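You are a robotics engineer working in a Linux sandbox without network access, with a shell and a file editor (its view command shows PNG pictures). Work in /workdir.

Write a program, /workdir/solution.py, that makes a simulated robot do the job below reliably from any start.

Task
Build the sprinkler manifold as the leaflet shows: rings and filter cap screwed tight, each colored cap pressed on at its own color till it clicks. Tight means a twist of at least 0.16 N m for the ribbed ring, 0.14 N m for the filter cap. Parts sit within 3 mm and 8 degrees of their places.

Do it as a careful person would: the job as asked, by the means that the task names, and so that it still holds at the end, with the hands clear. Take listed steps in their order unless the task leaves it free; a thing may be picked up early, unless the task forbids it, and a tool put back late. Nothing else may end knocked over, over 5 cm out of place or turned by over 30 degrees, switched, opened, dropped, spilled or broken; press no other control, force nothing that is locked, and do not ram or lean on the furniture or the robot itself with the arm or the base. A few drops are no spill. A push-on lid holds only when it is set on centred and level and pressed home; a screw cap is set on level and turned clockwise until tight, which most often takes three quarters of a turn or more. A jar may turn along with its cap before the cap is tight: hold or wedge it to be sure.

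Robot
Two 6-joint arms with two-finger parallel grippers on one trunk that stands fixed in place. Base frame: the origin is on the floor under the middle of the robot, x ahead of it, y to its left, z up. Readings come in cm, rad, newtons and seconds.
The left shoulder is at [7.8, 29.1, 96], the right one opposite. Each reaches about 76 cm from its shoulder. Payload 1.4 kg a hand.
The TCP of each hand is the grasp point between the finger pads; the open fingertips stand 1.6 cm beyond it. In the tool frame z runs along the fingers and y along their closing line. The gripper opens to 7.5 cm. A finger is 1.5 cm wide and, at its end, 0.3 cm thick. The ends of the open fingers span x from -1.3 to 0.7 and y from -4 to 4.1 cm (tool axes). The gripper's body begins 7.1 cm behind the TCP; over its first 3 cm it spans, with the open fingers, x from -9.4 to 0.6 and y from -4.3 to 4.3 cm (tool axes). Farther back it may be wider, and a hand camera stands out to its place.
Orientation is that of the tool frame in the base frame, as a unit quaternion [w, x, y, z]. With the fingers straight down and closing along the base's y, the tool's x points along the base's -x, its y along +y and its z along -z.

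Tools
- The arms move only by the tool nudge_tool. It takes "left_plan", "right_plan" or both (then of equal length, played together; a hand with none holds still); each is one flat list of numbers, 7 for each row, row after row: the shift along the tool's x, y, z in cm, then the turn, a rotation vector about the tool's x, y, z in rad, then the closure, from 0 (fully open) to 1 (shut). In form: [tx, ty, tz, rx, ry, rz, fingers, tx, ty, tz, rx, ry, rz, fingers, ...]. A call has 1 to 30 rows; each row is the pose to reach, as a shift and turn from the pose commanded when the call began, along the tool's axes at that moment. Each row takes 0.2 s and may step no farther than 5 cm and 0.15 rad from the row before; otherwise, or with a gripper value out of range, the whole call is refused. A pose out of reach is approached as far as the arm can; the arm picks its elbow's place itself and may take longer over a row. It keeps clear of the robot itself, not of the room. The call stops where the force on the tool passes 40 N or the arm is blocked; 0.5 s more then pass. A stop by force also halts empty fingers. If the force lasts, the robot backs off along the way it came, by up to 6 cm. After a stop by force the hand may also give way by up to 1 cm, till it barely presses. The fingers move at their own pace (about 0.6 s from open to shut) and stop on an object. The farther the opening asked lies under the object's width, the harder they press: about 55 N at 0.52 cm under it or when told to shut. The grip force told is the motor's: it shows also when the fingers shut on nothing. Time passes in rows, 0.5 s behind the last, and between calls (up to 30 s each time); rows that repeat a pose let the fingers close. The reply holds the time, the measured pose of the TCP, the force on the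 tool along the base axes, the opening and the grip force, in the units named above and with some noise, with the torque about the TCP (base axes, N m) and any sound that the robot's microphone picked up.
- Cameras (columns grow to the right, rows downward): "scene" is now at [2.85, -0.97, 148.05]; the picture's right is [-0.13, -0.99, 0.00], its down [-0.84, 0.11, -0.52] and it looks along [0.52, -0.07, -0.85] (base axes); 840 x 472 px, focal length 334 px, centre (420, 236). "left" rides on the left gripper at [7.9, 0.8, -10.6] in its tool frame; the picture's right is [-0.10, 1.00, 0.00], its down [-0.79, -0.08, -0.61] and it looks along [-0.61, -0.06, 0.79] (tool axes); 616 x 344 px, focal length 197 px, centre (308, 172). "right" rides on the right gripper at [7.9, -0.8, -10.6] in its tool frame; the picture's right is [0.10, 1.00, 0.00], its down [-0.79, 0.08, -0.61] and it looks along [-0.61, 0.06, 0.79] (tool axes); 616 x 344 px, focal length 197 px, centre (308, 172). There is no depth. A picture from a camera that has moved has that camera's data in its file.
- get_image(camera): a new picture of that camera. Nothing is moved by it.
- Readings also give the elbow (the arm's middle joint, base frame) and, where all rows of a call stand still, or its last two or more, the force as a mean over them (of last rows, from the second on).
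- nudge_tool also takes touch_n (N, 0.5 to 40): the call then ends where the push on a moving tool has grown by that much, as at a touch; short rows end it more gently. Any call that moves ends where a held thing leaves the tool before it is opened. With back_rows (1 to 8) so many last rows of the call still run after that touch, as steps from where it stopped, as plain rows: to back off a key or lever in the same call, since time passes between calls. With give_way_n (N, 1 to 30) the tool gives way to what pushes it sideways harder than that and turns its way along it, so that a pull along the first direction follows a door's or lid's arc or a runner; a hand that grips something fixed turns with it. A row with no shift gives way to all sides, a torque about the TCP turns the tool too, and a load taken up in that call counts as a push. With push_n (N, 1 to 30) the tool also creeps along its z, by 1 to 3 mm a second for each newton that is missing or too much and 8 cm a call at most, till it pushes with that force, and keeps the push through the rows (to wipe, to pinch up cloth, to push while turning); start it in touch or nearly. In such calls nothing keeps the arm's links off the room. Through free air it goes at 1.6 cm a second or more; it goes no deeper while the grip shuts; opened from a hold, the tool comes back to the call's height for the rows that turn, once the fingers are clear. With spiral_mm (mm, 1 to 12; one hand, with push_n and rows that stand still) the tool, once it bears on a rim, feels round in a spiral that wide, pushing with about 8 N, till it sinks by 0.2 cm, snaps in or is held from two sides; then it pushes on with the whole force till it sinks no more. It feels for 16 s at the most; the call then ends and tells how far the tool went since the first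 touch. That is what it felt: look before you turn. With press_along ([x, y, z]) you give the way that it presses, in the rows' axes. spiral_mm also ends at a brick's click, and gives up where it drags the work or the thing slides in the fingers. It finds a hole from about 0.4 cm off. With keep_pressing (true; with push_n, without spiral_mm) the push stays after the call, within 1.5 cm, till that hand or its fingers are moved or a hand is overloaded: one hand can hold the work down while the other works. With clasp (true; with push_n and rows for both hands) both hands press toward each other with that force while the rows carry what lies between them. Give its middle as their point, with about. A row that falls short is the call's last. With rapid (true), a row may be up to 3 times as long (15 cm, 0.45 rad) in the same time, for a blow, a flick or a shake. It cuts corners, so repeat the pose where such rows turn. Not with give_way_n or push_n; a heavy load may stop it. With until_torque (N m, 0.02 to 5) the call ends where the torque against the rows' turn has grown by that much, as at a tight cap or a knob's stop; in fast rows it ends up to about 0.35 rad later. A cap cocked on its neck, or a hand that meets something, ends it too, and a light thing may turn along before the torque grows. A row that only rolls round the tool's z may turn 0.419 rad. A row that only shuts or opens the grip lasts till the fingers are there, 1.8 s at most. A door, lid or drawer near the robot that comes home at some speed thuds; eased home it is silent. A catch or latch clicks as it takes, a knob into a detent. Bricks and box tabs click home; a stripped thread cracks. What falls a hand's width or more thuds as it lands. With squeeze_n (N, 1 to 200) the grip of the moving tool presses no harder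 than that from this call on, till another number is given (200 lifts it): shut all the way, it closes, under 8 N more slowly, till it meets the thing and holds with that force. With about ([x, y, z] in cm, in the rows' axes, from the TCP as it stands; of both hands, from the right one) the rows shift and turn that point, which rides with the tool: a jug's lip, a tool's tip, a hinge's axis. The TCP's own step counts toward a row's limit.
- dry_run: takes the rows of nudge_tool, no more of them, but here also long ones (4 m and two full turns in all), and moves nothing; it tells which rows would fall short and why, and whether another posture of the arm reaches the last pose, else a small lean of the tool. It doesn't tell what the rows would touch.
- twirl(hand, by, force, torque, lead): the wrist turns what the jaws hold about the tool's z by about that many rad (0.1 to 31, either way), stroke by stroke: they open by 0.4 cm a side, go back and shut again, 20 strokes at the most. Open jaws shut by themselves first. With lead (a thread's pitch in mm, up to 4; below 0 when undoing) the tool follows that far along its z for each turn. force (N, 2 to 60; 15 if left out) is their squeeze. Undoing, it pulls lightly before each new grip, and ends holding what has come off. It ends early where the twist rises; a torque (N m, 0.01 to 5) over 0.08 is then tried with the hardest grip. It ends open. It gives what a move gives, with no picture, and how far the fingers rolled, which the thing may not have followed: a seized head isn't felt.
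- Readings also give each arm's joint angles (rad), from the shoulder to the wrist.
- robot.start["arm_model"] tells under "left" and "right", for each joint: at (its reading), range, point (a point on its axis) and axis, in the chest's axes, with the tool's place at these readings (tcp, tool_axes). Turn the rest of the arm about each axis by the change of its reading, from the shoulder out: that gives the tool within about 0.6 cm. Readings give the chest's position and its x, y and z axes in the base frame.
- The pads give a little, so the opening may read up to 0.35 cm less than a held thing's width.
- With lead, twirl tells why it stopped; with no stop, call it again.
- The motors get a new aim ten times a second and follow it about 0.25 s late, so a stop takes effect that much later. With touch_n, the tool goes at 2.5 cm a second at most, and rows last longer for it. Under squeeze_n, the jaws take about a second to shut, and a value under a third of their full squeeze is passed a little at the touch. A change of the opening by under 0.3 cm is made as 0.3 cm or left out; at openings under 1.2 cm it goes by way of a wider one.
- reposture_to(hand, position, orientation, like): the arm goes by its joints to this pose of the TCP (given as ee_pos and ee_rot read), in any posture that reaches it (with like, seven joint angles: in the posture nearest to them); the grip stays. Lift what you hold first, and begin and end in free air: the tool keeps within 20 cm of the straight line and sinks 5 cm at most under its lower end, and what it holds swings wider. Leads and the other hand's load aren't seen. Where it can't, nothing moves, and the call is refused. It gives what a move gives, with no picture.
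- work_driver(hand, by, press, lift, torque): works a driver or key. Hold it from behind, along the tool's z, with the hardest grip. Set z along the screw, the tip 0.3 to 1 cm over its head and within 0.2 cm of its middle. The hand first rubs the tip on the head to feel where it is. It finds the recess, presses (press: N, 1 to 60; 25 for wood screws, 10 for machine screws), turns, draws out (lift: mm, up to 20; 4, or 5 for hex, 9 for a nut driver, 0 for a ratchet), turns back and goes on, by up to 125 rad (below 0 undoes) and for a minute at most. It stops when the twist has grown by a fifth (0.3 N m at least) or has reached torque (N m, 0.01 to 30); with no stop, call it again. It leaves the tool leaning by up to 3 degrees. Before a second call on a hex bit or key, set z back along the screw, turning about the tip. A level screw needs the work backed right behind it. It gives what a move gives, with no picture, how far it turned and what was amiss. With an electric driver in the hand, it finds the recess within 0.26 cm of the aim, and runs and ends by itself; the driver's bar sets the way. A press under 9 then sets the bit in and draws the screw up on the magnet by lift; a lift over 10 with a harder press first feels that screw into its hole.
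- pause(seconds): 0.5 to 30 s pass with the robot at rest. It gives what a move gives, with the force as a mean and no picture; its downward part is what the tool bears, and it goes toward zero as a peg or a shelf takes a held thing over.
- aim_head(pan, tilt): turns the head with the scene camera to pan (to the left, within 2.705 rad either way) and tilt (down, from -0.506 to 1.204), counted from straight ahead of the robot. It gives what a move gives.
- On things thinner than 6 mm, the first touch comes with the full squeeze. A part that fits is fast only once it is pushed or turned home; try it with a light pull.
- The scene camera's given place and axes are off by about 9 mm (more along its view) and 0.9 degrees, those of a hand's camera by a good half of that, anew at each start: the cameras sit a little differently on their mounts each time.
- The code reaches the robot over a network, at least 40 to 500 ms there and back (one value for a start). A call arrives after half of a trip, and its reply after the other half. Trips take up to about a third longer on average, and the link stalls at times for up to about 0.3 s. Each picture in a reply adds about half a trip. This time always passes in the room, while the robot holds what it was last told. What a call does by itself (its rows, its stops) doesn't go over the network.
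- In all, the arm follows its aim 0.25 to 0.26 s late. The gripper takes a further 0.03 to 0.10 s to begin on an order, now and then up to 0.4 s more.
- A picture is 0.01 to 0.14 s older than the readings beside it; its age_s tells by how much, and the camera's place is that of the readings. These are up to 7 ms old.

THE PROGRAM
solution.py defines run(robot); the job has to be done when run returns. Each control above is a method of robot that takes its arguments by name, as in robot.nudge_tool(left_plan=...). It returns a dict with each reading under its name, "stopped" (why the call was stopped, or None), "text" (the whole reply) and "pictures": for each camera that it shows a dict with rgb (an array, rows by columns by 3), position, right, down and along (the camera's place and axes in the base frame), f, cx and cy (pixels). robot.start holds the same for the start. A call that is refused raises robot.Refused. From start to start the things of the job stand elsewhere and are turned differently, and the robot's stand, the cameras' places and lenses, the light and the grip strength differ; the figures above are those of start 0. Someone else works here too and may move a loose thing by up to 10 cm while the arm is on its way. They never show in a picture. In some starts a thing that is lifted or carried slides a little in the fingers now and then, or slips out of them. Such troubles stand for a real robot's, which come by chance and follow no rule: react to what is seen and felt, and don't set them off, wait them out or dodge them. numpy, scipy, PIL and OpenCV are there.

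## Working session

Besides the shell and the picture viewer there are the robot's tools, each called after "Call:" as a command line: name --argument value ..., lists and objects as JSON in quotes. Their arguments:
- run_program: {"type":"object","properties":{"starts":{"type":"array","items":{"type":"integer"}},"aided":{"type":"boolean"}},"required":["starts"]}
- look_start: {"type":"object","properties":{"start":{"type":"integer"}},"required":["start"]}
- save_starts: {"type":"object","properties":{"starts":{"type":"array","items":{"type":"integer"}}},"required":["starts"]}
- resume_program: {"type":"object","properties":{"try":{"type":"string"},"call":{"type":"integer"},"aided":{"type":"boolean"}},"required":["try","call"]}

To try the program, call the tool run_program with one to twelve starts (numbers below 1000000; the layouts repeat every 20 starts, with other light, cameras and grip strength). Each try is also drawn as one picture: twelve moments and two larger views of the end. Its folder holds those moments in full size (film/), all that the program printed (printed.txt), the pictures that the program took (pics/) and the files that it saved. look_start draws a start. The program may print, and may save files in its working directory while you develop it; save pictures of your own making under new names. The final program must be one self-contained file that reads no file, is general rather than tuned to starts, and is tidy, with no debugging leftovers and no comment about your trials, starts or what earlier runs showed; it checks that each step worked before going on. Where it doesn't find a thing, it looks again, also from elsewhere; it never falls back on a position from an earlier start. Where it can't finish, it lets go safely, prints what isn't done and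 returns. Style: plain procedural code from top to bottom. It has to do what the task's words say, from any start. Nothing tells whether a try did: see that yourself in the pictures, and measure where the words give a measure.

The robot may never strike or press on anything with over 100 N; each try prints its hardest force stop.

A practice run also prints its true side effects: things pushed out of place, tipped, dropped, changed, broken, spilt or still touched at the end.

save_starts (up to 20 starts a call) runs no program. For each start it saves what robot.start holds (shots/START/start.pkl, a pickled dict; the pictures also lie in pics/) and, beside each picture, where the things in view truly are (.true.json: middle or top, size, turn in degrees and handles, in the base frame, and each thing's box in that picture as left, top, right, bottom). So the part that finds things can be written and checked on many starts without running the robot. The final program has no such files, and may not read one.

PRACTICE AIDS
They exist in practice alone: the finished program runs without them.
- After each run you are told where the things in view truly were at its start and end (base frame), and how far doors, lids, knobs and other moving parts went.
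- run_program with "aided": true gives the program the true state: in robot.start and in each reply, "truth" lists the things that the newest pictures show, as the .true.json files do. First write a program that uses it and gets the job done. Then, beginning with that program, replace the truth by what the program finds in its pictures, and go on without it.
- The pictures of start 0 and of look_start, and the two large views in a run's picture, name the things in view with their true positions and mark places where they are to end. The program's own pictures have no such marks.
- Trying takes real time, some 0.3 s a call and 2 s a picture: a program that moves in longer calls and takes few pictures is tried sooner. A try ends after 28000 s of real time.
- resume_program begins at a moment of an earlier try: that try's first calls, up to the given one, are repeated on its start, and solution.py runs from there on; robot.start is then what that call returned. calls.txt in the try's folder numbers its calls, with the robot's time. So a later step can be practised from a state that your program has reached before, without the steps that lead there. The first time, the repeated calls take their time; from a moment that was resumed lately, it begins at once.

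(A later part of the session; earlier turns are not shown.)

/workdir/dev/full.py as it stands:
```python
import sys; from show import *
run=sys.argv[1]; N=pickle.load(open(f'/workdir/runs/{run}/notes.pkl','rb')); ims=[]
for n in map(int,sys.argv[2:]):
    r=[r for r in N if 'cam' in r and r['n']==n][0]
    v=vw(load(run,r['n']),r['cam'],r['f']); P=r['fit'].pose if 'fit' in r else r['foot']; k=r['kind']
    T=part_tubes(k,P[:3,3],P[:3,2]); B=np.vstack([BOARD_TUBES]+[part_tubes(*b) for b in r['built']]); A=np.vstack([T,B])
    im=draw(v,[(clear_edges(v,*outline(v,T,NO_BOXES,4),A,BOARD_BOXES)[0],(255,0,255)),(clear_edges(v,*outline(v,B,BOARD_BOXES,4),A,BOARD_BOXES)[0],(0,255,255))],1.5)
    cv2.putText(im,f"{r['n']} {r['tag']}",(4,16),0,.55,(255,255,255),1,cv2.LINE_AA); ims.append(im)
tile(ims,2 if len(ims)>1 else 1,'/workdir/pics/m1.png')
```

```bash
cd /workdir; cat src/40_space.py; sed -n 1,290p src/50_handle.py
```

```text
# ---------------------------------------------------------------- moving without touching anything

TRAVEL_HEIGHT, CARRYING_HEIGHTS = 12.0, (4.0, 6.0, 8.0, 10.0)


def board_tubes(job):
    return np.vstack([BOARD_TUBES] + [part_tubes(part.kind, part.at) for part in job.built])


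def fixtures(job):
    return np.vstack([board_tubes(job)] + job.walls)


def obstacles(job, spare=None):
    """All that stands on the table, as tubes."""
    loose = [post(*part.at[:2], 0, HEIGHT[part.kind] + 0.2, RADIUS[part.kind] + 0.3, 0, WOOD)
             for part in job.loose if part is not spare]
    return np.vstack([fixtures(job)] + loose)


def from_plate(points):
    return np.linalg.norm(np.maximum(np.abs(points) - BOARD_BOXES[0, 3:6], 0), axis=-1)


def room_at(job, spots, spare=None):
    """How far these places on the table are from the plate and from the loose parts."""
    room = from_plate(spots)
    for part in job.loose:
        if part is not spare:
            room = np.minimum(room, np.linalg.norm(spots - part.at, axis=-1) - RADIUS[part.kind])
    return room


def hand_balls(arm, opening):
    """The hand as balls in the tool's frame (x, y, z, radius), with a margin that grows away from the tips."""
    z = np.array([1.6, 1.0, 0.35, -0.4, -1.2, -2.1, -3, -4, -5, -6.3])
    low, high, thickness = (np.interp(-z, -FINGER[:, 0], FINGER[:, k]) for k in (1, 2, 3))
    fingers = [np.c_[low + (high - low) * u, side * (opening / 2 + 0.05 + v * thickness), z, 0.15 - 0.07 * z]
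               for u, v, side in grid([0, 0.5, 1], [0, 1], [-1, 1])]
    camera = np.c_[placed(arm.mount, grid([-0.6, 0.6], [-0.6, 0.6], [-0.9, -2.1])), np.full(8, 0.95)]
    body = [grid([-8, -4.4, -0.8], [-3.2, 0, 3.2], [-8.4], [2.2]), grid([-8.6, -7, -5.4], np.linspace(-3.4, 3.4, 5), [-6.3], [1.4]),
            [-4.4, 0, -12, 4.0], grid([-4.4], [0], [-17, -21, -25], [5.5])]
    return np.vstack(fingers + body + [camera, np.linspace([-1.6, 0, -13.8, 1.1], camera.mean(0), 8)])


def clearance(poses, balls, tubes, table=0.0):
    """For each pose of the tool, the least gap between its balls and the table, the plate or a tube."""
    points, radii = placed(poses, balls[:, :3]).astype(np.float32), balls[:, 3]
    gaps = np.minimum(points[..., 2] - table, from_plate(points))
    low, high = points.min((0, 1)) - 6, points.max((0, 1)) + 6
    for t in tubes.astype(np.float32):
        ends = np.array([t[:3], t[:3] + t[3:6] * t[6]])
        if (ends.max(0) + t[7] > low).all() and (ends.min(0) - t[7] < high).all():
            offset = points - t[:3]
            along = offset @ t[3:6]
            across = np.sqrt(np.maximum(np.einsum("ijk,ijk->ij", offset, offset) - along ** 2, 0))
            beside = np.maximum(across - t[7], t[8] - across if t[8] else 0)
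            gaps = np.minimum(gaps, np.hypot(np.maximum(beside, 0), np.maximum(np.abs(along - t[6] / 2) - t[6] / 2, 0)))
    return (gaps - radii).min(-1)


def raised(pose, height):
    return moved(pose, np.multiply.outer(height, [0, 0, 1.0, 0, 0, 0]))


def drawn_in(arm, pose, least=0.0):
    """The pose, drawn towards the middle of the arm's range by at least this much and till it is well in reach."""
    towards = unit((arm.base - pose)[:3, 3] * [1, 1, 0]) * np.sign(distance_from(arm, pose[:3, 3]) - 42)
    poses = moved(pose, np.multiply.outer(least + np.arange(0, 12, 0.5), np.r_[towards, 0, 0, 0]))
    room = joint_room(arm, poses)
    return poses[np.argmax(room >= min(0.1, room.max() - 0.02))]


def travel(job, arm, goal):
    """Takes the tool up, across above all things, and down to the goal, a held part low and slowly; tells whether it got there."""
    balls, start = hand_balls(arm, FULL_OPENING), aimed(arm)
    if arm.held:
        balls = np.vstack([balls, np.c_[placed(arm.held.pose, rim(0, UP, RADIUS[arm.held.kind])), np.full(12, 0.3)]])

    def above(pose, height, pull=0.0):
        lowest = (placed(pose, balls[:, :3])[:, 2] - balls[:, 3]).min()
        return drawn_in(arm, raised(pose, max(height - lowest, 0)), pull * (distance_from(arm, pose[:3, 3]) > 45))

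    routes = []
    for pull, height in [*grid([0], CARRYING_HEIGHTS if arm.held else []), *grid([0, 6, 12], [TRAVEL_HEIGHT, TRAVEL_HEIGHT + 4])]:
        a, b = above(start, height, pull), above(goal, height, pull)
        across = np.linspace(joints_for(arm, a), joints_for(arm, b), 30)
        routes.append((clearance(tool_pose(arm, across), balls, obstacles(job)).min(), min(height, TRAVEL_HEIGHT), across, a, b))
        if routes[-1][0] > 1.5:
            break
    _, height, across, a, b = max(routes, key=lambda route: route[0])
    up, down = above(start, height), above(goal, height)
    path = [straight(arm, start, up), straight(arm, up, a), across, straight(arm, b, down), straight(arm, down, goal)]
    job.say("route", height, len(routes)) if arm.held else None
    arrived = play(job, arm, np.vstack(path), 2.0 if arm.held else 3.5)
    arm.trim = np.zeros(6)
    if not arm.aim_known:
        renew_aim(job, arm)
    return arrived


def parking_pose(arm):
    position, bearing = ([10, 18, 4], 1.0) if arm.name == "left" else ([6, -24, 4], -1.3)
    return pose_of(position, spin(UP, bearing) @ FINGERS_DOWN)


def park(job, arm):
    """Takes the arm to the side, out of the other arm's way and out of the head's view."""
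    goal = parking_pose(arm)
    for _ in range(2):
        if np.linalg.norm((forward(arm.q) - goal)[:3, 3]) > 3:
            travel(job, arm, tool_pose(arm, inverse(goal)))


# ---------------------------------------------------------------- taking a part

# How high above a part's foot the fingertips take it, its radius there, and the squeeze.
GRIPS = {"screen": (4.3, 1.25, 30), "diaphragm": (0.55, 0.59, 55), "spring": (0.55, 0.85, 45), "bonnet": (1.15, 1.53, 55),
         "filter cap": (1.0, 2.26, 45), "ring": (0.35, 2.75, 45), "coil": (1.3, 1.33, 55),
         **{name + " cap": (0.35, 0.94, 50) for name in ZONE_COLOURS}}
PAD = np.array([0, 0, 1.05])
TILTS, YAWS = np.arange(-0.2, 1.11, 0.05), np.arange(-1.5, 1.51, 0.1)


def grip_poses(arm, kind, foot):
    """All the ways to hold a part that stands at foot, by tilt and yaw."""
    tilt, yaw = grid(TILTS, YAWS).T
    poses = facing(arm, foot + np.outer(GRIPS[kind][0] + 0.55 * np.cos(tilt) + 0.69 * np.abs(np.sin(tilt)), UP), tilt, yaw)
    return poses @ pose_of(-PAD)


def merits(arm, poses, opening, tubes, rise=2):
    """How good these poses are to work in and to rise from; those out of reach or too close to things get minus infinity."""
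    room = np.minimum(joint_room(arm, poses), joint_room(arm, raised(poses, rise)))
    gap = np.full(len(poses), -1.0)
    if (room > 0).any():
        gap[room > 0] = clearance(poses[room > 0], hand_balls(arm, opening), tubes)
    away = unit((poses[:, :3, 3] - arm.base[:3, 3]) * [1, 1, 0])
    merit = 3 * np.minimum(room, 0.15) + np.minimum(room, 0.45) + 2 * np.minimum(gap, 0.3)
    return np.where(gap > 0, merit - 0.5 * np.arccos(-poses[:, 2, 2].clip(-1, 1)) - 0.3 * (poses[:, :3, 1] * away).sum(1) ** 2, -np.inf)


def jaw_width(kind):
    return 2 * GRIPS[kind][1] + min(2 * GRIPS[kind][1], 1.7)


def misses_at(job, part):
    """The grips that have failed where this part stands."""
    return [miss for miss in job.misses if np.linalg.norm(miss[:2, 3] - part.at[:2]) < 2]


def grip_merits(job, arm, part):
    """All the grips on a loose part, and their merits; it counts against one if it has failed or the board blocks the view."""
    poses, middle = grip_poses(arm, part.kind, part.at), part.at + 0.5 * UP
    merit = merits(arm, poses, jaw_width(part.kind), obstacles(job, part))
    for height, cost in ((0, 0.1), (2, 0.2), (5, 1.0)):
        merit -= cost * (cast(middle, unit(raised(poses @ arm.mount, height)[:, :3, 3] - middle), board_tubes(job), BOARD_BOXES)[0] < 1e3)
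    for miss in misses_at(job, part):
        merit -= 0.25 * (np.linalg.norm(motion_between(miss, poses)[:, 3:], axis=1) < 0.25)
    return poses, merit


def choose_grip(job, arm, part, goal, rise=2):
    """The best grip that serves both where the part stands and at its goal, and its merit."""
    poses, merit = grip_merits(job, arm, part)
    there = merits(arm, grip_poses(arm, part.kind, goal), 2 * GRIPS[part.kind][1] + 0.6, obstacles(job, part), rise)
    merit += there.reshape(len(TILTS), -1).max(1).repeat(len(YAWS))
    return poses[merit.argmax()], merit.max()


def silhouettes(view, around):
    """The picture with all made black that is finely striped, or greyer than the wood around this point."""
    shades, box = tones(view.rgb), np.ones((5, 5))
    wood = np.median(sample(shades, project(view, rim(around, UP, 1.8, 40))[None])[0], axis=0)
    stripes = cv2.morphologyEx(shades[..., 0], cv2.MORPH_CLOSE, box) - cv2.morphologyEx(shades[..., 0], cv2.MORPH_OPEN, box)
    odd = np.clip(np.maximum(stripes / 0.25, (wood[1] - shades[..., 1]) / 0.35) - 0.3, 0, 1)
    odd = cv2.GaussianBlur(cv2.morphologyEx(odd.astype(np.float32), cv2.MORPH_CLOSE, np.ones((3, 3))), (0, 0), 0.7)
    return SimpleNamespace(**{**vars(view), "rgb": (1 - odd[..., None]) * np.float32(WOOD)})


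def part_edges(view, kind, pose, around, outlined):
    """The edges by which a part is measured: those between its colours, or its mere outline."""
    foot, axis = pose[:3, 3], pose[:3, 2]
    own = np.array([tube(foot, axis, HEIGHT[kind], RADIUS[kind], 0, (1, 1, 1))]) if outlined else part_tubes(kind, foot, axis)
    points, normals, steps = clear_edges(view, *outline(view, own, NO_BOXES, 1.5), np.vstack([own, around]), BOARD_BOXES, False)
    keep = np.linalg.norm(steps, axis=1) > (280 if outlined else 0)
    return points[keep], normals[keep], steps[keep]


def fit_part(job, view, kind, pose, prior, reaches):
    """Fits a part, expected with its foot and axis at pose, to the picture; a spring over the table by its outline."""
    around, pivot = board_tubes(job), pose[:3, 3] + pose[:3, 2] * HEIGHT[kind] / 2
    outlined = kind == "spring" and pivot[2] < CUP_FLOOR
    view = mask_tubes(silhouettes(view, pose[:3, 3]), job.walls) if outlined else view

    def shifted(motion):
        return pose_of(pivot + motion[:3], turn(motion[3:])) @ pose_of(-pivot) @ pose

    fit = fit_motion(view, lambda motion: part_edges(view, kind, shifted(motion), around, outlined), pivot, prior, reaches)
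    fit.pose = shifted(fit.motion)
    return fit


def settle(job, arm, pose, tolerance, tries=4):
    """Moves to the pose, and aims off against what the joints' friction leaves."""
    aim = pose
    for _ in range(tries):
        done = move(job, arm, aim)
        miss = (here(arm) - pose)[:3, 3]
        if not done or np.linalg.norm(miss * [1, 1, 0.3]) < tolerance:
            break
        aim = pose_of(-np.clip(0.5 * miss + 0.3 * (pose - aim)[:3, 3], -0.25, 0.25)) @ pose


def downward(arm):
    return (-here(arm)[2, :3]).tolist()


def lower(job, arm, depth, force=4):
    """Goes down in short steps by this much, or till the tool bears on something; tells whether it does."""
    start, height = aimed(arm), here(arm)[2, 3]
    for down in np.linspace(0, depth, int(depth / 0.22) + 2)[1:]:
        if not move(job, arm, raised(start, -down)) or arm.force[2] > force or here(arm)[2, 3] > height - down + 0.5:
            return True
    return False


def held_foot(arm):
    return here(arm) @ arm.held.pose


def is_small(kind):
    """Tells whether a part is too small to tell its distance by its size."""
    return RADIUS[kind] < 1


def sight_information(kind, sight):
    """What a picture tells of a part's place: much across the line of sight, and little along it."""
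    along = np.outer(sight, sight)
    return (np.eye(3) - along) / 0.05 ** 2 + along / (3 if is_small(kind) else 0.35) ** 2


def measure_held(job, arm, view):
    """Fits the held part to the picture, also as if it had slid down; tells whether it fitted."""
    kind, tool, foot = arm.held.kind, here(arm)[:3, :3], held_foot(arm)
    sight = unit(foot[:3, 3] - view.C)
    prior = np.zeros((6, 6))
    prior[:3, :3] = np.eye(3) / 0.4 ** 2 + np.outer(sight, sight) * is_small(kind) / 0.15 ** 2
    prior[3:, 3:] = tool @ np.diag(np.array([0.01, 0.03, 0.01]) ** -2) @ tool.T
    fit = fit_part(job, view, kind, foot, prior, (7, 5, 3, 2, 2))
    for slide in np.arange(0.5, HEIGHT[kind] - GRIPS[kind][0] + 0.5, 0.5) if fit.share < 0.6 else ():
        other = fit_part(job, view, kind, raised(foot, -slide), prior, (5, 4, 3, 2, 2))
        fit = other if other.share > max(fit.share + 0.1, 0.55) else fit
    # A picture tells distance and tilt only roughly, so small changes of these count in part.
    middle = pose_of(HEIGHT[kind] / 2 * UP)
    change, information = motion_between(foot @ middle, fit.pose @ middle), sight_information(kind, sight)
    if not is_small(kind):
        change[:3] = np.linalg.solve(information + spread((0.25, 0.25, 0.6), 1)[:3, :3], information @ change[:3])
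    if np.linalg.norm(change[3:]) < 0.08:
        change[3:] *= 0.3
    fit.pose = moved(foot @ middle, change) @ inv(middle)
    job.note("held", arm, view, kind, fit)
    if fit.share > 0.45:
        arm.held.pose = inv(here(arm)) @ fit.pose
    return fit.share > 0.45


def holds(arm):
    return abs(arm.opening - 2 * GRIPS[arm.held.kind][1] + 0.1) < 0.35


def weigh_in(arm, part, seen, information):
    """Weighs a measurement into the part's place; what it says of the height goes to the arm."""
    part.doubt = inv(inv(part.doubt) + information)
    at = part.at + part.doubt @ information @ (seen - part.at)
    part.at = at * [1, 1, 0]
    arm.trim[2] -= at[2]


def sight_part(job, arm, part, view):
    """Measures a part on the table; tells whether the picture agrees that it stands there."""
    sight = unit(part.at + HEIGHT[part.kind] / 2 * UP - view.C)
    prior = spread(0.4, 0.002)
    prior[:3, :3] += np.outer(sight, sight) / (0.1 if is_small(part.kind) else 0.4) ** 2
    fit = fit_part(job, view, part.kind, pose_of(part.at), prior, (7, 4, 3, 2, 2))
    job.note("table", arm, view, part.kind, fit)
    if fit.share > 0.22:
        weigh_in(arm, part, fit.pose[:3, 3], sight_information(part.kind, sight) * min(fit.count / 25, 1) ** 2)
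    return fit.share > 0.22 or fit.expected <= 30


def feel_height(job, arm, part, goal):
    """Sets the open fingertips lightly on the table, or on the part's brim, unless they might meet something else."""
    floor = max([top for _, top, radius, *_ in SHAPES[part.kind] if radius > arm.opening / 2 + 0.3], default=0)
    balls, low = hand_balls(arm, arm.opening), raised(goal, floor - GRIPS[part.kind][0])
    if clearance(low[None], balls, obstacles(job, part), -2.0 * (balls[:, 2] > 0))[0] < 0.25:
        return
    settle(job, arm, raised(goal, 2), 0.15, 2)
    move(job, arm, raised(aimed(arm), -1.7))
    if lower(job, arm, 2, max(arm.force[2], 0) + 4):
        tips = placed(here(arm), np.vstack([finger_corners(arm.opening, side)[:, 0] for side in (-1, 1)]))
        job.say("touch", part.kind, (tips[:, 2].min() - floor).round(2), arm.force.round(), arm.trim[2].round(2), np.arccos(-here(arm)[2, 2].clip(-1)).round(2))
        weigh_in(arm, part, part.at + (tips[:, 2].min() - floor) * UP, np.outer(UP, UP) / 0.1 ** 2)


def find_anew(job, arm, part):
    """Looks for a part near where it was last seen; gives the picture, or None if it is not there."""
    view = look_at_board(job, arm)
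    found = locate(view, fixtures(job), part.kind, part.at)
    if found is None or np.linalg.norm(found - part.at) > (2.5 if arm.sighted else 4):
        return None
    part.at, part.doubt = found, np.diag([1, 1, min(0.1 + 0.015 * from_plate(found), 0.35) if arm.sighted else 0.8]) ** 2
    return view


def approach(job, arm, part, grip):
    """Brings the open jaws round the part, picture by picture; tells whether they are there."""
    grip, arm.closure = pose_of(-part.at) @ grip, 1 - jaw_width(part.kind) / FULL_OPENING
    if not travel(job, arm, drawn_in(arm, raised(pose_of(part.at) @ grip, 6))):
        return False
    view = find_anew(job, arm, part)
    for height in (2, 0, 0, 0, None):
        if view is None or not sight_part(job, arm, part, view):
            return False
        miss = np.linalg.norm((here(arm) - pose_of(part.at) @ grip)[:3, 3])
        if miss < 0.17 or height is None:
            return miss < 0.45
        part.doubt += np.eye(3) * (0.04 + 0.012 * miss) ** 2
        if height and GRIPS[part.kind][1] < 1:
            feel_height(job, arm, part, pose_of(part.at) @ grip)
        settle(job, arm, raised(pose_of(part.at) @ grip, height), 0.08)
        view = hand_view(job, arm)


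def pick(job, arm, part, grip):
    """Takes the part from the table with this grip and lifts it; tells whether it is in the hand."""
    if not approach(job, arm, part, grip):
        return False
    arm.held = SimpleNamespace(kind=part.kind, pose=inv(here(arm)) @ pose_of(part.at))
    arm.held.pose[1, 3] = 0
    set_jaws(job, arm, 0, squeeze_n=GRIPS[part.kind][2], hold=4)
    if not holds(arm):
        let_go(job, arm, 0.8)
        return False
    job.loose = [other for other in job.loose if other is not part]
    move(job, arm, raised(here(arm), 2))
    measure_held(job, arm, hand_view(job, arm))
    return holds(arm)


def plan_rake(job, arm, part):
    """The best way to draw a far part into reach: its merit, the pose with a shut fingertip over an edge, and the pull."""
    away, tubes = unit((part.at - arm.base[:3, 3]) * [1, 1, 0]), obstacles(job, part)
    _, top, radius, hole, _ = [piece for piece in SHAPES[part.kind] if piece[2] > 0.5][-1]
    tilt, roll, beyond = grid(np.arange(0.7, 1.26, 0.05), [-np.pi / 2, np.pi / 2], [0.6, -0.3] if hole < 1.2 else [0.6]).T
    tips, cost = part.at + np.outer(beyond + (-hole if hole > 1.2 else radius), away) + top * UP, tilt + 0.4 * (beyond < 0)
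    poses, plans = facing(arm, tips, tilt, 0.0, roll) @ pose_of([0, 0, -FINGER[0, 0]]), [(-np.inf, None, None)]
    for angle in (0, -0.5, 0.5):
        merit = merits(arm, poses, 0, tubes) - cost - abs(angle) / 2
        for length in range(1, 10):
            pull = -length * spin(UP, angle) @ away
            merit = np.minimum(merit, merits(arm, pose_of(pull) @ poses, 0, tubes) - cost)
            if merit.max() == -np.inf or room_at(job, part.at + pull, part) < RADIUS[part.kind] + 0.5:
                break
            grip = merits(arm, grip_poses(arm, part.kind, part.at + 0.75 * pull), jaw_width(part.kind), tubes).max()
            plans.append((merit.max() + np.clip(grip, -1, 1) + 0.1 * min(length, 4) - 0.01 * length, poses[merit.argmax()], pull))
    return max(plans, key=lambda plan: plan[0])


def rake(job, arm, part, pose, pull):
    """Draws the part over the table under a fingertip; tells whether it was where expected."""
    arm.closure, pose = 1.0, pose_of(-part.at) @ pose
    if not travel(job, arm, drawn_in(arm, raised(pose_of(part.at) @ pose, 4), 3)):
        return False
    for height in (1.5, 0.6):
        view = find_anew(job, arm, part)
        job.say("rake", part.at, here(arm)[:3, 3])
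        if view is None:
            return False
        sight_part(job, arm, part, view)
        settle(job, arm, raised(pose_of(part.at) @ pose, height), 0.15, 2)
    stroke = pose_of(np.outer(np.r_[np.zeros(8), np.linspace(0, 1, 16)], pull)) @ aimed(arm)
    send(job, arm, joints_for(arm, stroke), push_n=1, press_along=downward(arm))
    job.say("raked", here(arm)[:3, 3], stroke[0, :3, 3], arm.force)
    move(job, arm, raised(aimed(arm), 5))
    part.at = part.at + (here(arm) - stroke[0])[:3, 3] * [1, 1, 0]
    return True


# ---------------------------------------------------------------- putting a part in its place

HOVER = 0.3


def carrying_poses(arm, foot):
    """The tool's poses, all around, at which the held part stands upright at foot."""
    axis = arm.held.pose[:3, 2]
    level = pose_of(arm.held.pose[:3, 3], np.array([unit(cross(Y_AXIS, axis)), unit(cross(axis, cross(Y_AXIS, axis))), axis]).T)
    return pose_of(foot, spin(UP, np.arange(0, 2 * np.pi, 0.05))) @ inv(level)


def carrying_pose(arm, foot):
    """Of those poses, the one nearest to the present one."""
    now = held_foot(arm)
```

```bash
cd /workdir; sed -n 291,545p src/50_handle.py
```

```text
    upright = turn(cross(now[:3, 2], UP)) @ now[:3, :3]
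    return pose_of(foot, upright) @ inv(arm.held.pose)


def best_carrying(job, arm, foot, rise):
    """Of those poses, the one with the highest merit, and that merit."""
    poses = carrying_poses(arm, foot)
    merit = merits(arm, poses, arm.opening + 0.6, obstacles(job), rise)
    return poses[merit.argmax() if merit.max() > -np.inf else joint_room(arm, raised(poses, rise)).argmax()], merit.max()


def carry(job, arm, foot, rise):
    """Brings the held part to this height above foot, from the best side; tells whether it got there."""
    goal = raised(best_carrying(job, arm, foot, rise)[0], rise)
    return any(arm.opening > 0.5 and travel(job, arm, goal) for _ in range(2))


def let_go(job, arm, gap=0.5, rise=3):
    arm.closure = 1 - min(arm.opening + 2 * gap, FULL_OPENING) / FULL_OPENING
    send(job, arm, [arm.aim, arm.aim, arm.q], hold=2)
    move(job, arm, raised(here(arm), rise))
    arm.held = None


def set_down(job, arm, spot):
    """Stands the held part on the table; tells whether it got there."""
    carry(job, arm, spot, 2)
    arrived = arm.opening > 0.5
    if arrived:
        measure_held(job, arm, hand_view(job, arm))
        move(job, arm, carrying_pose(arm, spot + 0.5 * UP))
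        lower(job, arm, 1.8, 3)
        job.note("down", arm)
        job.loose.insert(0, SimpleNamespace(kind=arm.held.kind, at=held_foot(arm)[:3, 3] * [1, 1, 0]))
    let_go(job, arm)
    return arrived


def look_at_board(job, arm, learn=False):
    """Corrects the arm's place by a picture of the board; gives the picture as then placed."""
    picture = take_picture(job, arm)
    view = placed_view(arm, picture)
    if arm.held:
        view = mask_tubes(view, part_tubes(arm.held.kind, *held_foot(arm)[:3, [3, 2]].T), 7)
    arm.sighted = sight_board(job, arm, view, learn)
    return placed_view(arm, picture)


def hover(job, arm, step, height):
    """Brings the held part over its place, with its foot at this height; tells whether it is there."""
    if not carry(job, arm, step.at, step.rise):
        return False
    view, target = look_at_board(job, arm, learn=True), np.r_[step.at[:2], height]
    measured = step.kind != "spring" and measure_held(job, arm, view)
    if not holds(arm) or not (measured or is_small(step.kind)):
        return False
    if step.clear > step.entry:
        settle(job, arm, carrying_pose(arm, np.r_[step.at[:2], step.clear + 0.4]), 0.1, 2)
    settle(job, arm, carrying_pose(arm, target), 0.04, 2)
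    look_at_board(job, arm)
    settle(job, arm, carrying_pose(arm, target), 0.04)
    return holds(arm) and np.linalg.norm(held_foot(arm)[:3, 3] - target) < 0.5


def feel_round(job, arm, width):
    send(job, arm, [arm.aim], push_n=6, spiral_mm=width, press_along=downward(arm))


def aim_anew(job, arm, step, view, attempt):
    """Measures the held part where it rests on the rim, lifts it, and aims again, a little aside each time."""
    if step.kind != "spring":
        measure_held(job, arm, view)
    foot = held_foot(arm)
    sight, drop = foot[:3, 3] - view.C, step.entry - foot[2, 3]
    if abs(drop) < 0.5:
        arm.held.pose = inv(here(arm)) @ pose_of(sight * drop / min(sight[2], -0.5 * np.linalg.norm(sight))) @ foot
    job.say("anew", round(drop, 2), held_foot(arm)[:3, 3] - step.at)
    move(job, arm, raised(here(arm), max(drop, 0) + 0.6))
    if not arm.aim_known:
        renew_aim(job, arm)
    aside = 0.07 * np.sqrt(attempt) * spin(UP, 2.4 * attempt) @ X_AXIS
    target = np.r_[step.at[:2], step.entry + HOVER] + aside
    settle(job, arm, carrying_pose(arm, target), 0.04, 1)
    look_at_board(job, arm)
    settle(job, arm, carrying_pose(arm, target), 0.04)


def insert(job, arm, step):
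    """Lowers the held part into its place; a short one feels round for the way when it bears early. Tells whether it is in."""
    if not hover(job, arm, step, step.entry + HOVER):
        return False
    inside, short = max((step.at[2] + step.entry) / 2 + 0.05, step.entry - 1.5), HEIGHT[step.kind] < 4
    for attempt in range(3 if short else 14):
        job.note("above", arm, at=step.at)
        bears = lower(job, arm, HOVER + 0.8, 5 if short else 3.5) and held_foot(arm)[2, 3] > (inside if short else step.entry - 0.4)
        if bears and short:
            feel_round(job, arm, 4 + attempt)
        if step.at[2] + 1.2 < held_foot(arm)[2, 3] < step.entry - 0.35:
            move(job, arm, raised(aimed(arm), step.at[2] + 0.5 - held_foot(arm)[2, 3]), step=0.5, touch_n=14)
        if arm.force[2] < 5 and (short or not bears):
            lower(job, arm, max(held_foot(arm)[2, 3] - step.at[2], 0) + 0.7, 5)
        view = look_at_board(job, arm)
        job.note("seen", arm, view, step.kind, at=step.at)
        if not holds(arm):
            break
        if held_foot(arm)[2, 3] < inside and np.linalg.norm(held_foot(arm)[:2, 3] - step.at[:2]) < 1:
            return True
        aim_anew(job, arm, step, view, attempt)
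    return False


def put_in(job, arm, step):
    if not insert(job, arm, step):
        return False
    let_go(job, arm, 0.25)
    return True


# ---------------------------------------------------------------- screwing and pressing

TIGHT, SCREWING_SQUEEZE, HARDEST_PRESS = 0.33, 22, 34


def stroke_range(job, arm, kind, foot):
    """The longest run of grips, at one tilt, round a part on the board; from its anticlockwise end on."""
    poses = grip_poses(arm, kind, foot)
    good = (merits(arm, poses, 2 * GRIPS[kind][1] + 1.2, obstacles(job)) > -np.inf) & (joint_room(arm, poses) > 0.25)
    poses, good = poses.reshape(len(TILTS), len(YAWS), 4, 4)[:, ::-1], good.reshape(len(TILTS), -1)[:, ::-1]
    runs = [(k, run[row[run]]) for k, row in enumerate(good) for run in np.split(np.arange(len(row)), np.flatnonzero(~row))]
    k, run = max(runs, key=lambda r: min(len(r[1]), 21) - 20 * abs(TILTS[r[0]]) - 100 * (len(r[1]) < 6))
    spare = max(len(run) - 21, 0) // 2
    return poses[k, run[spare:len(run) - spare]]


def turned(pose, centre, angles):
    """The pose, turned about the upright line through centre."""
    return pose_of(centre, spin(UP, angles)) @ pose_of(-centre) @ pose


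def is_fast(job, arm):
    """Tells by a light pull whether the held part has caught; if not, it ends lifted."""
    start = here(arm)
    for up in np.arange(0.25, 1.6, 0.25):
        move(job, arm, raised(start, up))
        risen = here(arm)[2, 3] - start[2, 3]
        if risen > 0.7:
            job.say("pull free", round(up, 1), round(risen, 2), arm.force.round(), arm.opening)
            return False
        if up - risen > (0.45 if arm.force[2] < -10 else 0.7):
            break
    job.say("pull", round(up, 1), round(risen, 2), arm.force.round(), arm.opening)
    move(job, arm, start)
    return True


def sits(job, arm, step, slack):
    """Lowers the held part till it bears; tells whether it then is as deep and as central as on its thread."""
    lower(job, arm, 2)
    view = look_at_board(job, arm)
    job.note("landed", arm, view, step.kind, at=step.at)
    foot = held_foot(arm)[:3, 3]
    return foot[2] < step.entry + slack and np.linalg.norm((foot - step.at)[:2]) < 1.5 * slack


def start_thread(job, arm, step):
    """Sets the held part on its thread and gives it a first turn; gives that angle, or 0 if it does not catch."""
    if not hover(job, arm, step, step.entry + 0.6):
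        return 0
    for attempt in range(5):
        seated = sits(job, arm, step, 0.2) and not attempt
        if not seated:
            feel_round(job, arm, 3 + attempt)
        if seated or sits(job, arm, step, 0.3):
            first = turned(aimed(arm), held_foot(arm)[:3, 3], np.linspace(0, -0.6, 13))
            count = max(np.argmin(np.r_[merits(arm, first, arm.opening, obstacles(job)) > -np.inf, False]), 2)
            play(job, arm, joints_for(arm, raised(first, -np.linspace(0, 0.08, 13))[:count]))
            if arm.force[2] < 3:
                lower(job, arm, 0.4, 3)
            job.note("started", arm, at=step.at)
            if is_fast(job, arm):
                return 0.05 * count
            move(job, arm, raised(first[0], 1))
            lower(job, arm, 2)
        if not holds(arm):
            break
        aim_anew(job, arm, step, look_at_board(job, arm), attempt)
    return 0


def screw_on(job, arm, step):
    """Turns the held part clockwise onto its thread, in strokes, until it is tight; tells whether it is."""
    total, width = start_thread(job, arm, step), 2 * GRIPS[step.kind][1] + 1.0
    if not total:
        return False
    arm.held = None
    set_jaws(job, arm, width, hold=3)
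    poses = stroke_range(job, arm, step.kind, np.r_[step.at[:2], step.entry])
    at, twist = len(poses) // 2, 0
    travel(job, arm, raised(poses[at], 0.5))
    look_at_board(job, arm)
    while total < 25 and twist < TIGHT:
        stroke = raised(poses, -min(THREAD_LEAD * total / (2 * np.pi), step.entry - step.at[2]))
        play(job, arm, np.vstack([arm.aim, joints_for(arm, stroke[at::-1])]))
        set_jaws(job, arm, 0, squeeze_n=SCREWING_SQUEEZE, hold=4)
        if abs(arm.opening - width + 1.1) > 0.5:
            at = 0
            break
        play(job, arm, joints_for(arm, raised(stroke, -np.linspace(0.03, 0.12, len(stroke)))), until_torque=TIGHT)
        at, twist = np.abs(motion_between(stroke, aimed(arm))[:, 5]).argmin(), arm.moment[2]
        total += 0.1 * at + 0.05
        if at < len(stroke) - 2:
            send(job, arm, joints_for(arm, turned(aimed(arm), step.at, np.array([-0.035, -0.07]))))
            twist = max(twist, arm.moment[2])
        job.say("stroke", round(total, 1), at, len(stroke), round(twist, 2), arm.opening, arm.force.round())
        set_jaws(job, arm, width, hold=3)
    set_jaws(job, arm, width)
    play(job, arm, np.vstack([arm.aim, joints_for(arm, stroke[np.linspace(at, len(stroke) // 2, len(stroke)).astype(int)])]))
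    move(job, arm, raised(aimed(arm), 3))
    return twist >= TIGHT


def clicked(job):
    return any(sound.startswith(("snap", "click")) for sound in job.sounds)


def press(job, arm, hardest):
    """Bears down harder and harder until there is a click."""
    for _ in range(16):
        if clicked(job) or arm.force[2] > hardest or not move(job, arm, raised(aimed(arm), -0.15)):
            break
        job.say("press", here(arm)[:3, 3], arm.force.round(), job.sounds)
    move(job, arm, here(arm))


def press_on(job, arm, step):
    """Sets the held cap on its stem and presses it home, at last with shut fingertips; tells whether it clicked."""
    job.sounds = []
    if not insert(job, arm, step):
        return False
    press(job, arm, 22)
    let_go(job, arm)
    if not clicked(job):
        set_jaws(job, arm, 0, hold=4)
        over = pose_of(step.at + (HEIGHT[step.kind] + 0.7) * UP, here(arm)[:3, :3]) @ pose_of([0, 0, -FINGER[0, 0]])
        look_at_board(job, arm)
        settle(job, arm, over, 0.08)
        press(job, arm, HARDEST_PRESS)
        move(job, arm, raised(here(arm), 3))
    return clicked(job)
```

```bash
cd /workdir; cat src/60_main.py; cat exp/full.py exp/one.py exp/drop.py exp/lookall.py
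```

```text
# ---------------------------------------------------------------- getting to know the place

def begin(robot):
    head = make_view(robot.start["pictures"]["scene"])
    given = pose_of(head.C, head.R)
    find_board(head)
    board = given @ inv(pose_of(head.C, head.R))
    room = inv(pose_of(board[:3, 3], spin(UP, turn_of(board[:3, :3])[2])))
    arms = {name: make_arm(name, robot.start, room) for name in SIDES}
    job = SimpleNamespace(robot=robot, arms=arms, head=pose_of(head.C, head.R), built=[], loose=[], walls=[], misses=[], sounds=[])
    job.room, job.note, job.say, job.event = room, *[lambda *a, **k: None] * 3
    return job


def head_view(job):
    for arm in job.arms.values():
        park(job, arm)
    view = make_view(job.robot.get_image(camera="scene")["pictures"]["scene"])
    view.C, view.R = job.head[:3, 3], job.head[:3, :3]
    fit_camera(view, board_tubes(job), np.zeros(3), spread(1.0, 0.01), (3, 2, 2))
    return view


def learn_arm(job, arm):
    """Looks at the board from several sides to learn how the arm and its camera truly stand."""
    target, fits = np.array([0, 4.0 * SIDES[arm.name], 3]), []
    take_over(job, arm)
    for back, height, tilt, yaw, opening in ((14, 22, 0.3, 0, 7.5), (16, 19, 0.5, 0.45, 5), (16, 19, 0.5, -0.45, 3),
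                                             (3, 16, 0.15, 0, 6), (24, 15, 0.65, 0, 4), (0, 17, 0.6, 0.1, 2)):
        pose = facing(arm, target * [1, 1, 0] + height * UP, tilt, yaw)
        pose[:3, 3] -= back * unit(-pose[:3, 0] * [1, 1, 0])
        arm.closure = 1 - opening / FULL_OPENING
        travel(job, arm, drawn_in(arm, drawn_in(arm, pose)))
        picture = take_picture(job, arm)
        fits.append(fit_mount(arm, picture))
        good = [fit.mount for fit in fits if fit.count > max(other.count for other in fits) - 12]
        arm.mount = moved(arm.given_mount, np.median(motion_between(arm.given_mount, np.array(good)), axis=0))
        sight_board(job, arm, placed_view(arm, picture))
    job.say("learned", arm.name, len(arm.sightings), np.degrees(arm.errors[6:12]).round(1), [m.count for m in fits], (arm.given_mount[:3, :3].T @ (arm.mount - arm.given_mount)[:3, 3]).round(2))


def take_over(job, arm):
    """Clears the way for this arm."""
    for other in job.arms.values():
        if other is not arm:
            park(job, other)


def is_bare(bare, places):
    cells = np.rint((places[..., :2] - [TABLE_X[0], TABLE_Y[0]]) / CELL).astype(int)
    return bare[cells[..., 0].clip(0, len(TABLE_X) - 1), cells[..., 1].clip(0, len(TABLE_Y) - 1)]


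def survey(job):
    """Brings the bare cells of the table and the list of loose parts up to date by a picture of the head; gives that."""
    view, tubes = head_view(job), board_tubes(job)
    _, wood, job.bare = survey_table(table_mask(view, tubes))
    surroundings = cv2.morphologyEx(np.uint8(~wood_like(view.rgb, wood)), cv2.MORPH_OPEN, np.ones((33, 33)))
    table = SimpleNamespace(**{**vars(view), "hidden": cv2.dilate(surroundings, np.ones((5, 5)))})
    front = TABLE_X[np.argmax(job.bare.mean(1) > 0.5)]
    found = [match for match in detect(table, tubes) if front + 0.5 < match.at[0] < 34 and abs(match.at[1]) < 64]
    hidden = [part for part in job.loose if is_bare(job.bare, part.at + rim(0, UP, 0.5 * RADIUS[part.kind])).mean() < 0.7]
    job.loose = found
    job.loose += [part for part in hidden if room_at(job, part.at) > RADIUS[part.kind]]
    job.say("stock", [(p.kind, *p.at[:2].round().astype(int).tolist()) for p in job.loose])
    return view


def leaflet_wall(job):
    """The leaflet as a row of leaning posts, on the line behind the board at which the bare table ends."""
    x, y, slope = grid(np.arange(12, 34, 0.5), np.arange(-20, 21), np.arange(-0.3, 0.31, 0.04)).T[:, :, None]
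    along = np.arange(-21, 22, 1.5)
    lines = np.stack([x + slope * along, y + along], -1)
    scores = is_bare(job.bare, lines - [1.2, 0]).mean(1) - is_bare(job.bare, lines).mean(1)
    return [tube((x + 1, y, 0), unit(UP + 0.5 * X_AXIS), 30, 1.2, 0, WHITE) for x, y in lines[scores.argmax()]]


def zone_names(view):
    """The colours of the labels in front of the valves."""
    labels = [grid([-9.3, -8.1], y + np.arange(-2.7, 2.8, 0.3), [PLATE_TOP]) for y in VALVE_Y]
    seen = tones(np.median(sample(view.rgb, project(view, labels)), axis=1))
    return min(permutations(ZONE_COLOURS), key=lambda names: np.linalg.norm(seen - tones(np.array([ZONE_COLOURS[n] for n in names]))))


def leaflet_steps(zones):
    """Each part with how it is fitted, the place of its foot, the height at which it goes in, and that which clears all."""
    def step(kind, fit, x, y, seat, entry, clear=None):
        return SimpleNamespace(kind=kind, fit=fit, at=np.array([x, y, seat]), entry=entry, clear=clear or entry,
                               rise=(clear or entry) - seat + 1.2)

    steps = [step("screen", put_in, CUP_X, FILTER_Y, 2.3, 6.14)]
    steps += [step("diaphragm", put_in, CUP_X, y, CUP_FLOOR, CUP_TOP - 0.1) for y in VALVE_Y]
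    steps += [step("spring", put_in, CUP_X, y, CUP_FLOOR + 0.3, CUP_FLOOR + 1.53) for y in VALVE_Y]
    steps += [step("bonnet", put_in, CUP_X, y, CUP_TOP - 0.46, CUP_TOP, CUP_FLOOR + 1.9) for y in VALVE_Y]
    steps += [step("filter cap", screw_on, CUP_X, FILTER_Y, 5.3, 6.1, 8.0)]
    steps += [step("ring", screw_on, CUP_X, y, 5.45, 6.1, 8.2) for y in VALVE_Y]
    steps += [step("coil", put_in, STEM_X, y, STEM_FOOT, STEM_TOP) for y in VALVE_Y]
    steps += [step(name + " cap", press_on, STEM_X, y, 7.85, STEM_TOP) for name, y in zip(zones, VALVE_Y)]
    return steps


# ---------------------------------------------------------------- fetching a part

def candidates(job, kind):
    """The plainest loose parts of this kind, as many as there can be, but for those that close looks have not borne out."""
    parts = [part for part in job.loose if part.kind == kind and len(misses_at(job, part)) < 5]
    return parts[:COUNTS[kind] - sum(part.kind == kind for part in job.built)]


def look_at_spot(job, spot):
    """A picture of this place on the table from the nearer hand; None if that has no room to take one."""
    arm = min(job.arms.values(), key=lambda arm: distance_from(arm, spot))
    poses = facing(arm, np.tile(spot, (len(TILTS), 1)), TILTS) @ pose_of([3, 0, -16])
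    good = (joint_room(arm, poses) > 0.1) & (clearance(poses, hand_balls(arm, FULL_OPENING), obstacles(job)) > 2)
    if not good.any():
        return None
    take_over(job, arm)
    arm.closure = 0.0
    travel(job, arm, poses[good.argmax()])
    return look_at_board(job, arm)


def search(job, kind):
    """Looks for a part with the head, and then with the hands from place to place over the table."""
    survey(job)
    for spot in sorted(grid([-15, 0, 15], [-44, -22, 0, 22, 44], [0]), key=lambda spot: (abs(spot[1]), -spot[0])):
        view = None if candidates(job, kind) else look_at_spot(job, spot)
        for match in detect(view, fixtures(job), spot, 16) if view else ():
            if match.kind == kind and (match.share > 0.7 or room_at(job, match.at) > RADIUS[kind]):
                job.say("sought", kind, match.at, match.share)
                job.loose = [match] + [part for part in job.loose if np.linalg.norm(part.at - match.at) > 2]
    return candidates(job, kind)


def free_spots(job, giver, taker, spare):
    """Bare places on the table, those nearest to both arms and farthest from other things first."""
    spots = grid(TABLE_X[::6], TABLE_Y[::6], [0])
    room = np.minimum(cv2.distanceTransform(np.uint8(job.bare), cv2.DIST_L2, 5)[::6, ::6].ravel() * CELL, room_at(job, spots, spare))
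    cost = np.maximum(distance_from(giver, spots) - 55, 0) / 2 + np.abs(distance_from(taker, spots) - 42) / 2 - 3 * np.minimum(room, 6)
    return [spots[k] for k in np.argsort(cost)[:40:4] if room[k] > 2.8] or [spots[room.argmax()]]


def grip_merit(job, arm, part):
    return grip_merits(job, arm, part)[1].max()


def ease_at(job, arm, step):
    return merits(arm, grip_poses(arm, step.kind, step.at), 2 * GRIPS[step.kind][1] + 0.6, obstacles(job), step.rise).max()


def recover(job, arm):
    """After a failed move: stands what the hand still holds on the table, and looks where all things are now."""
    job.say("recover", arm.opening, arm.held and holds(arm))
    if arm.held and arm.opening > 0.5:
        move(job, arm, raised(here(arm), 1))
        set_down(job, arm, max(free_spots(job, arm, arm, None), key=lambda spot: best_carrying(job, arm, spot, 2)[1]))
    arm.held = None
    survey(job)


def take(job, arm, part, grip):
    take_over(job, arm)
    job.say("take", part.kind, arm.name, part.at, round(np.arccos(min(1, -grip[2, 2])), 2))
    if pick(job, arm, part, grip):
        return True
    job.misses.append(grip)
    recover(job, arm)
    return False


def rake_nearer(job, parts):
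    """Rakes one of these parts nearer; tells whether there was a way to."""
    plans = [(*plan_rake(job, arm, part), arm, part) for part in parts for arm in job.arms.values()
             if 62 < distance_from(arm, part.at) < 82]
    merit, pose, pull, arm, part = max(plans, key=lambda plan: plan[0], default=[-np.inf] * 5)
    if merit > -np.inf:
        job.say("plan rake", merit, arm.name, part.at, pull)
        take_over(job, arm)
        if not rake(job, arm, part, pose, pull):
            job.misses.append(pose_of(part.at))
        survey(job)
    return merit > -np.inf


def bring_nearer(job, parts, taker):
    """Moves one of these parts to where the taker can grip it well."""
    merit, arm, part = max(((grip_merit(job, arm, part), arm, part) for part in parts for arm in job.arms.values()),
                           key=lambda option: option[0])
    if merit < 0.75 + 0.2 * len(misses_at(job, part)) and min(distance_from(a, part.at) for a in job.arms.values()) > 62 and rake_nearer(job, parts):
        return
    options = [(*choose_grip(job, arm, part, spot), spot) for spot in free_spots(job, arm, taker, part)[:4]]
    grip, merit, spot = max(options, key=lambda option: option[1], default=(None, -np.inf, None))
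    job.say("stage", part.kind, spot, merit)
    if merit == -np.inf:
        job.misses.append(pose_of(part.at))
    elif take(job, arm, part, grip) and not set_down(job, arm, spot):
        recover(job, arm)


def fetch(job, step):
    """Gets a part for this step into a hand, in a grip that suits its place; gives that arm, or None."""
    ease = {name: ease_at(job, arm, step) for name, arm in job.arms.items()}
    taker, moves = job.arms[max(ease, key=ease.get)], 0
    for _ in range(10):
        parts = candidates(job, step.kind) or search(job, step.kind)
        if not parts:
            break
        options = [(*choose_grip(job, arm, part, step.at, step.rise), arm, part) for part in parts for arm in job.arms.values()
                   if ease[arm.name] > ease[taker.name] - 0.2]
        grip, merit, arm, part = max(options, key=lambda option: option[1])
        if merit < 2 * ease[taker.name] - (0.3 if step.kind in ("spring", "ring", "filter cap") else 0.5) - 0.3 * moves:
            bring_nearer(job, parts, taker)
            moves += 1
        elif take(job, arm, part, grip):
            return arm
    return None


def clear_behind(job, steps):
    """Brings forward the parts to which the growing manifold would bar the way."""
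    for k, step in {step.kind: (k, step) for k, step in enumerate(steps)}.values():
        later = SimpleNamespace(**{**vars(job), "built": steps[:k]})
        for part in candidates(job, step.kind):
            now, then = (max(grip_merit(state, arm, part) for arm in job.arms.values()) for state in (job, later))
            if then < min(now - 0.15, 0.9):
                bring_nearer(job, [part], max(job.arms.values(), key=lambda arm: ease_at(job, arm, step)))


# ---------------------------------------------------------------- the job

def likeness(job, view, kind, foot):
    """Where a part at this place would change the picture, the share that looks more like it than like the place without it."""
    pixels = project(view, foot + HEIGHT[kind] / 2 * UP) + grid(*[np.arange(-45, 46, 1.5)] * 2)
    pixels, tubes = pixels[in_sight(view, pixels)], board_tubes(job)
    bare, full = (tones(cast(view.C, rays(view, pixels), t, BOARD_BOXES)[1]) for t in (tubes, np.vstack([tubes, part_tubes(kind, foot)])))
    seen, change = tones(sample(view.rgb, pixels[None])[0]), np.linalg.norm(full - bare, axis=1)
    seen -= np.median((seen - bare)[change == 0], axis=0)
    return (np.linalg.norm(seen - full, axis=1) < np.linalg.norm(seen - bare, axis=1))[change > 0.7].mean()


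def in_place(job, arm, step):
    """Tells whether a new picture shows the part in its place, and if so enters it as built."""
    for _ in range(2):
        view = look_at_board(job, arm)
        fit = fit_part(job, view, step.kind, pose_of(step.at), spread((0.2, 0.2, 0.03), 0.002), (3, 2, 2))
        job.note("placed", arm, view, step.kind, fit)
        job.say("likeness", round(likeness(job, view, step.kind, step.at), 2))
        if likeness(job, view, step.kind, step.at) > 0.55:
            job.built.append(SimpleNamespace(kind=step.kind, at=fit.pose[:3, 3] if step.kind == "diaphragm" else step.at))
            return True
        move(job, arm, drawn_in(arm, raised(aimed(arm), 3)))
    return False


def do_step(job, step):
    for part in job.built:
        if step.kind == "spring" and part.kind == "diaphragm" and np.linalg.norm(part.at - step.at) < 1:
            step.at[:2] = part.at[:2]
    for _ in range(4):
        arm = fetch(job, step)
        if arm is None:
            break
        if step.fit(job, arm, step) and in_place(job, arm, step):
            return True
        recover(job, arm)
    return False


def run(robot):
    job = begin(robot)
    steps = leaflet_steps(zone_names(survey(job)))
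    job.walls = leaflet_wall(job)
    for arm in job.arms.values():
        learn_arm(job, arm)
    clear_behind(job, steps)
    while steps and do_step(job, steps[0]):
        steps.pop(0)
    for arm in job.arms.values():
        park(job, arm)
    print("Not done: " + ", ".join(step.kind for step in steps) if steps else "The manifold is built.")
import sys; sys.path.insert(0,'/workdir/dev')
from devrun import Dev
CK=None
def run(robot):
    dev=Dev(robot,globals()); job=dev.start(CK)
    try:
        if not CK:
            job.steps = leaflet_steps(zone_names(survey(job)))
            job.walls = leaflet_wall(job); dev.say([s.kind for s in job.steps[-3:]],np.round(job.walls[0][:2]),np.round(job.walls[-1][:2]))
            for arm in job.arms.values(): learn_arm(job, arm)
            clear_behind(job, job.steps)
        steps=job.steps
        while steps:
            dev.check(20-len(steps))
            if not do_step(job, steps[0]): break
            steps.pop(0)
        v=head_view(job); dev.say('end',len(steps))
        print("Not done: " + ", ".join(step.kind for step in steps) if steps else "The manifold is built.")
    finally: dev.end()
import sys; sys.path.insert(0,'/workdir/dev')
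from devrun import Dev
import os,re
CKS={100:'036_start100/ck_9',112:'036_start112/ck_9'}
N=1
def run(robot):
    dev=Dev(robot,globals()); job=dev.start(CKS[int(re.search(r'start(\d+)',os.getcwd()).group(1))])
    try:
        for k in range(N):
            dev.check(20-len(job.steps))
            if not do_step(job, job.steps[0]): break
            job.steps.pop(0)
        dev.say('end',len(job.steps))
    finally: dev.end()
import sys; sys.path.insert(0,'/workdir/dev')
from devrun import Dev
import os,re
def run(robot):
    dev=Dev(robot,globals()); job=dev.start(None); start=int(re.search(r'start(\d+)',os.getcwd()).group(1))
    H=4.0 if start<200 else 10.0
    try:
        job.steps = leaflet_steps(zone_names(survey(job)))
        job.walls = leaflet_wall(job)
        for arm in job.arms.values(): learn_arm(job, arm)
        todo=[p for p in job.loose if max(grip_merit(job,a,p) for a in job.arms.values())>0.8]
        for k,part in enumerate(todo):
            arm=max(job.arms.values(),key=lambda a:grip_merit(job,a,part)); take_over(job,arm)
            poses,m=grip_merits(job,arm,part); at=part.at.copy()
            if not pick(job,arm,part,poses[m.argmax()]): continue
            d=np.array([0,1.0,0])*(1 if room_at(job,at+[0,3,0])>room_at(job,at-[0,3,0]) else -1)
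            move(job,arm,raised(pose_of(-4*d)@aimed(arm),H-2))
            P=pose_of(np.outer(np.arange(1,5)*2.0,d))@aimed(arm); q=joints_for(arm,P)
            rows=motion_between(np.eye(4),inv(forward(arm.aim))@forward(q))
            c=1-(arm.opening+0.6)/7.5
            rep=job.robot.nudge_tool(**{arm.name+'_plan':np.c_[rows,[1,c,c,c]].ravel().tolist()})
            take_reading(arm,rep); arm.aim=q[-1]; arm.closure=c; arm.held=None
            job.robot.pause(seconds=2)
            T=job.robot.get_image(camera=arm.name)['truth']; T=T['things'] if isinstance(T,dict) else T
            c=[(np.linalg.norm((placed(job.room,np.array(t['centre']))-at)[:2]),t) for t in T if part.kind.split()[0] in t['name'].split() and (part.kind=='filter cap')==(t['name']=='filter cap')]
            dd,t=min(c,key=lambda x:x[0]) if c else (-1,{})
            dev.say('DROP',part.kind,'tool tilt',np.arccos(-here(arm)[2,2]).round(2),'dist',round(dd,1),t.get('centre'),t.get('tilt'))
            if c: job.loose.append(SimpleNamespace(kind=part.kind,at=placed(job.room,np.array(t['centre']))*[1,1,0]))
            move(job,arm,raised(aimed(arm),4))
        dev.check(1); survey(job); dev.check(2)
    finally: dev.end()
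import sys; sys.path.insert(0,'/workdir/dev')
from devrun import Dev
import os,re,pickle
def run(robot):
    start=int(re.search(r'start(\d+)',os.getcwd()).group(1))
    dev=Dev(robot,globals()); job=dev.start(f'039_start{start}/ck_2'); out=[]
    try:
        for part in list(job.loose):
            arm=max(job.arms.values(),key=lambda a:grip_merit(job,a,part)); poses,m=grip_merits(job,arm,part)
            if m.max()<0: continue
            take_over(job,arm); grip=poses[m.argmax()]; arm.closure=0.0
            travel(job, arm, drawn_in(arm, raised(grip, 6)))
            for k in range(2):
                v=look_at_board(job,arm); T=dev.robot.truth; T=T['things'] if isinstance(T,dict) else T
                v.rgb=v.rgb.astype(np.uint8); out.append((part.kind,part.at.copy(),v,T,arm.sighted,k))
                if k==0: move(job,arm,drawn_in(arm,raised(grip,3)))
        pickle.dump(out,open('looks.pkl','wb'))
    finally: dev.end()
```

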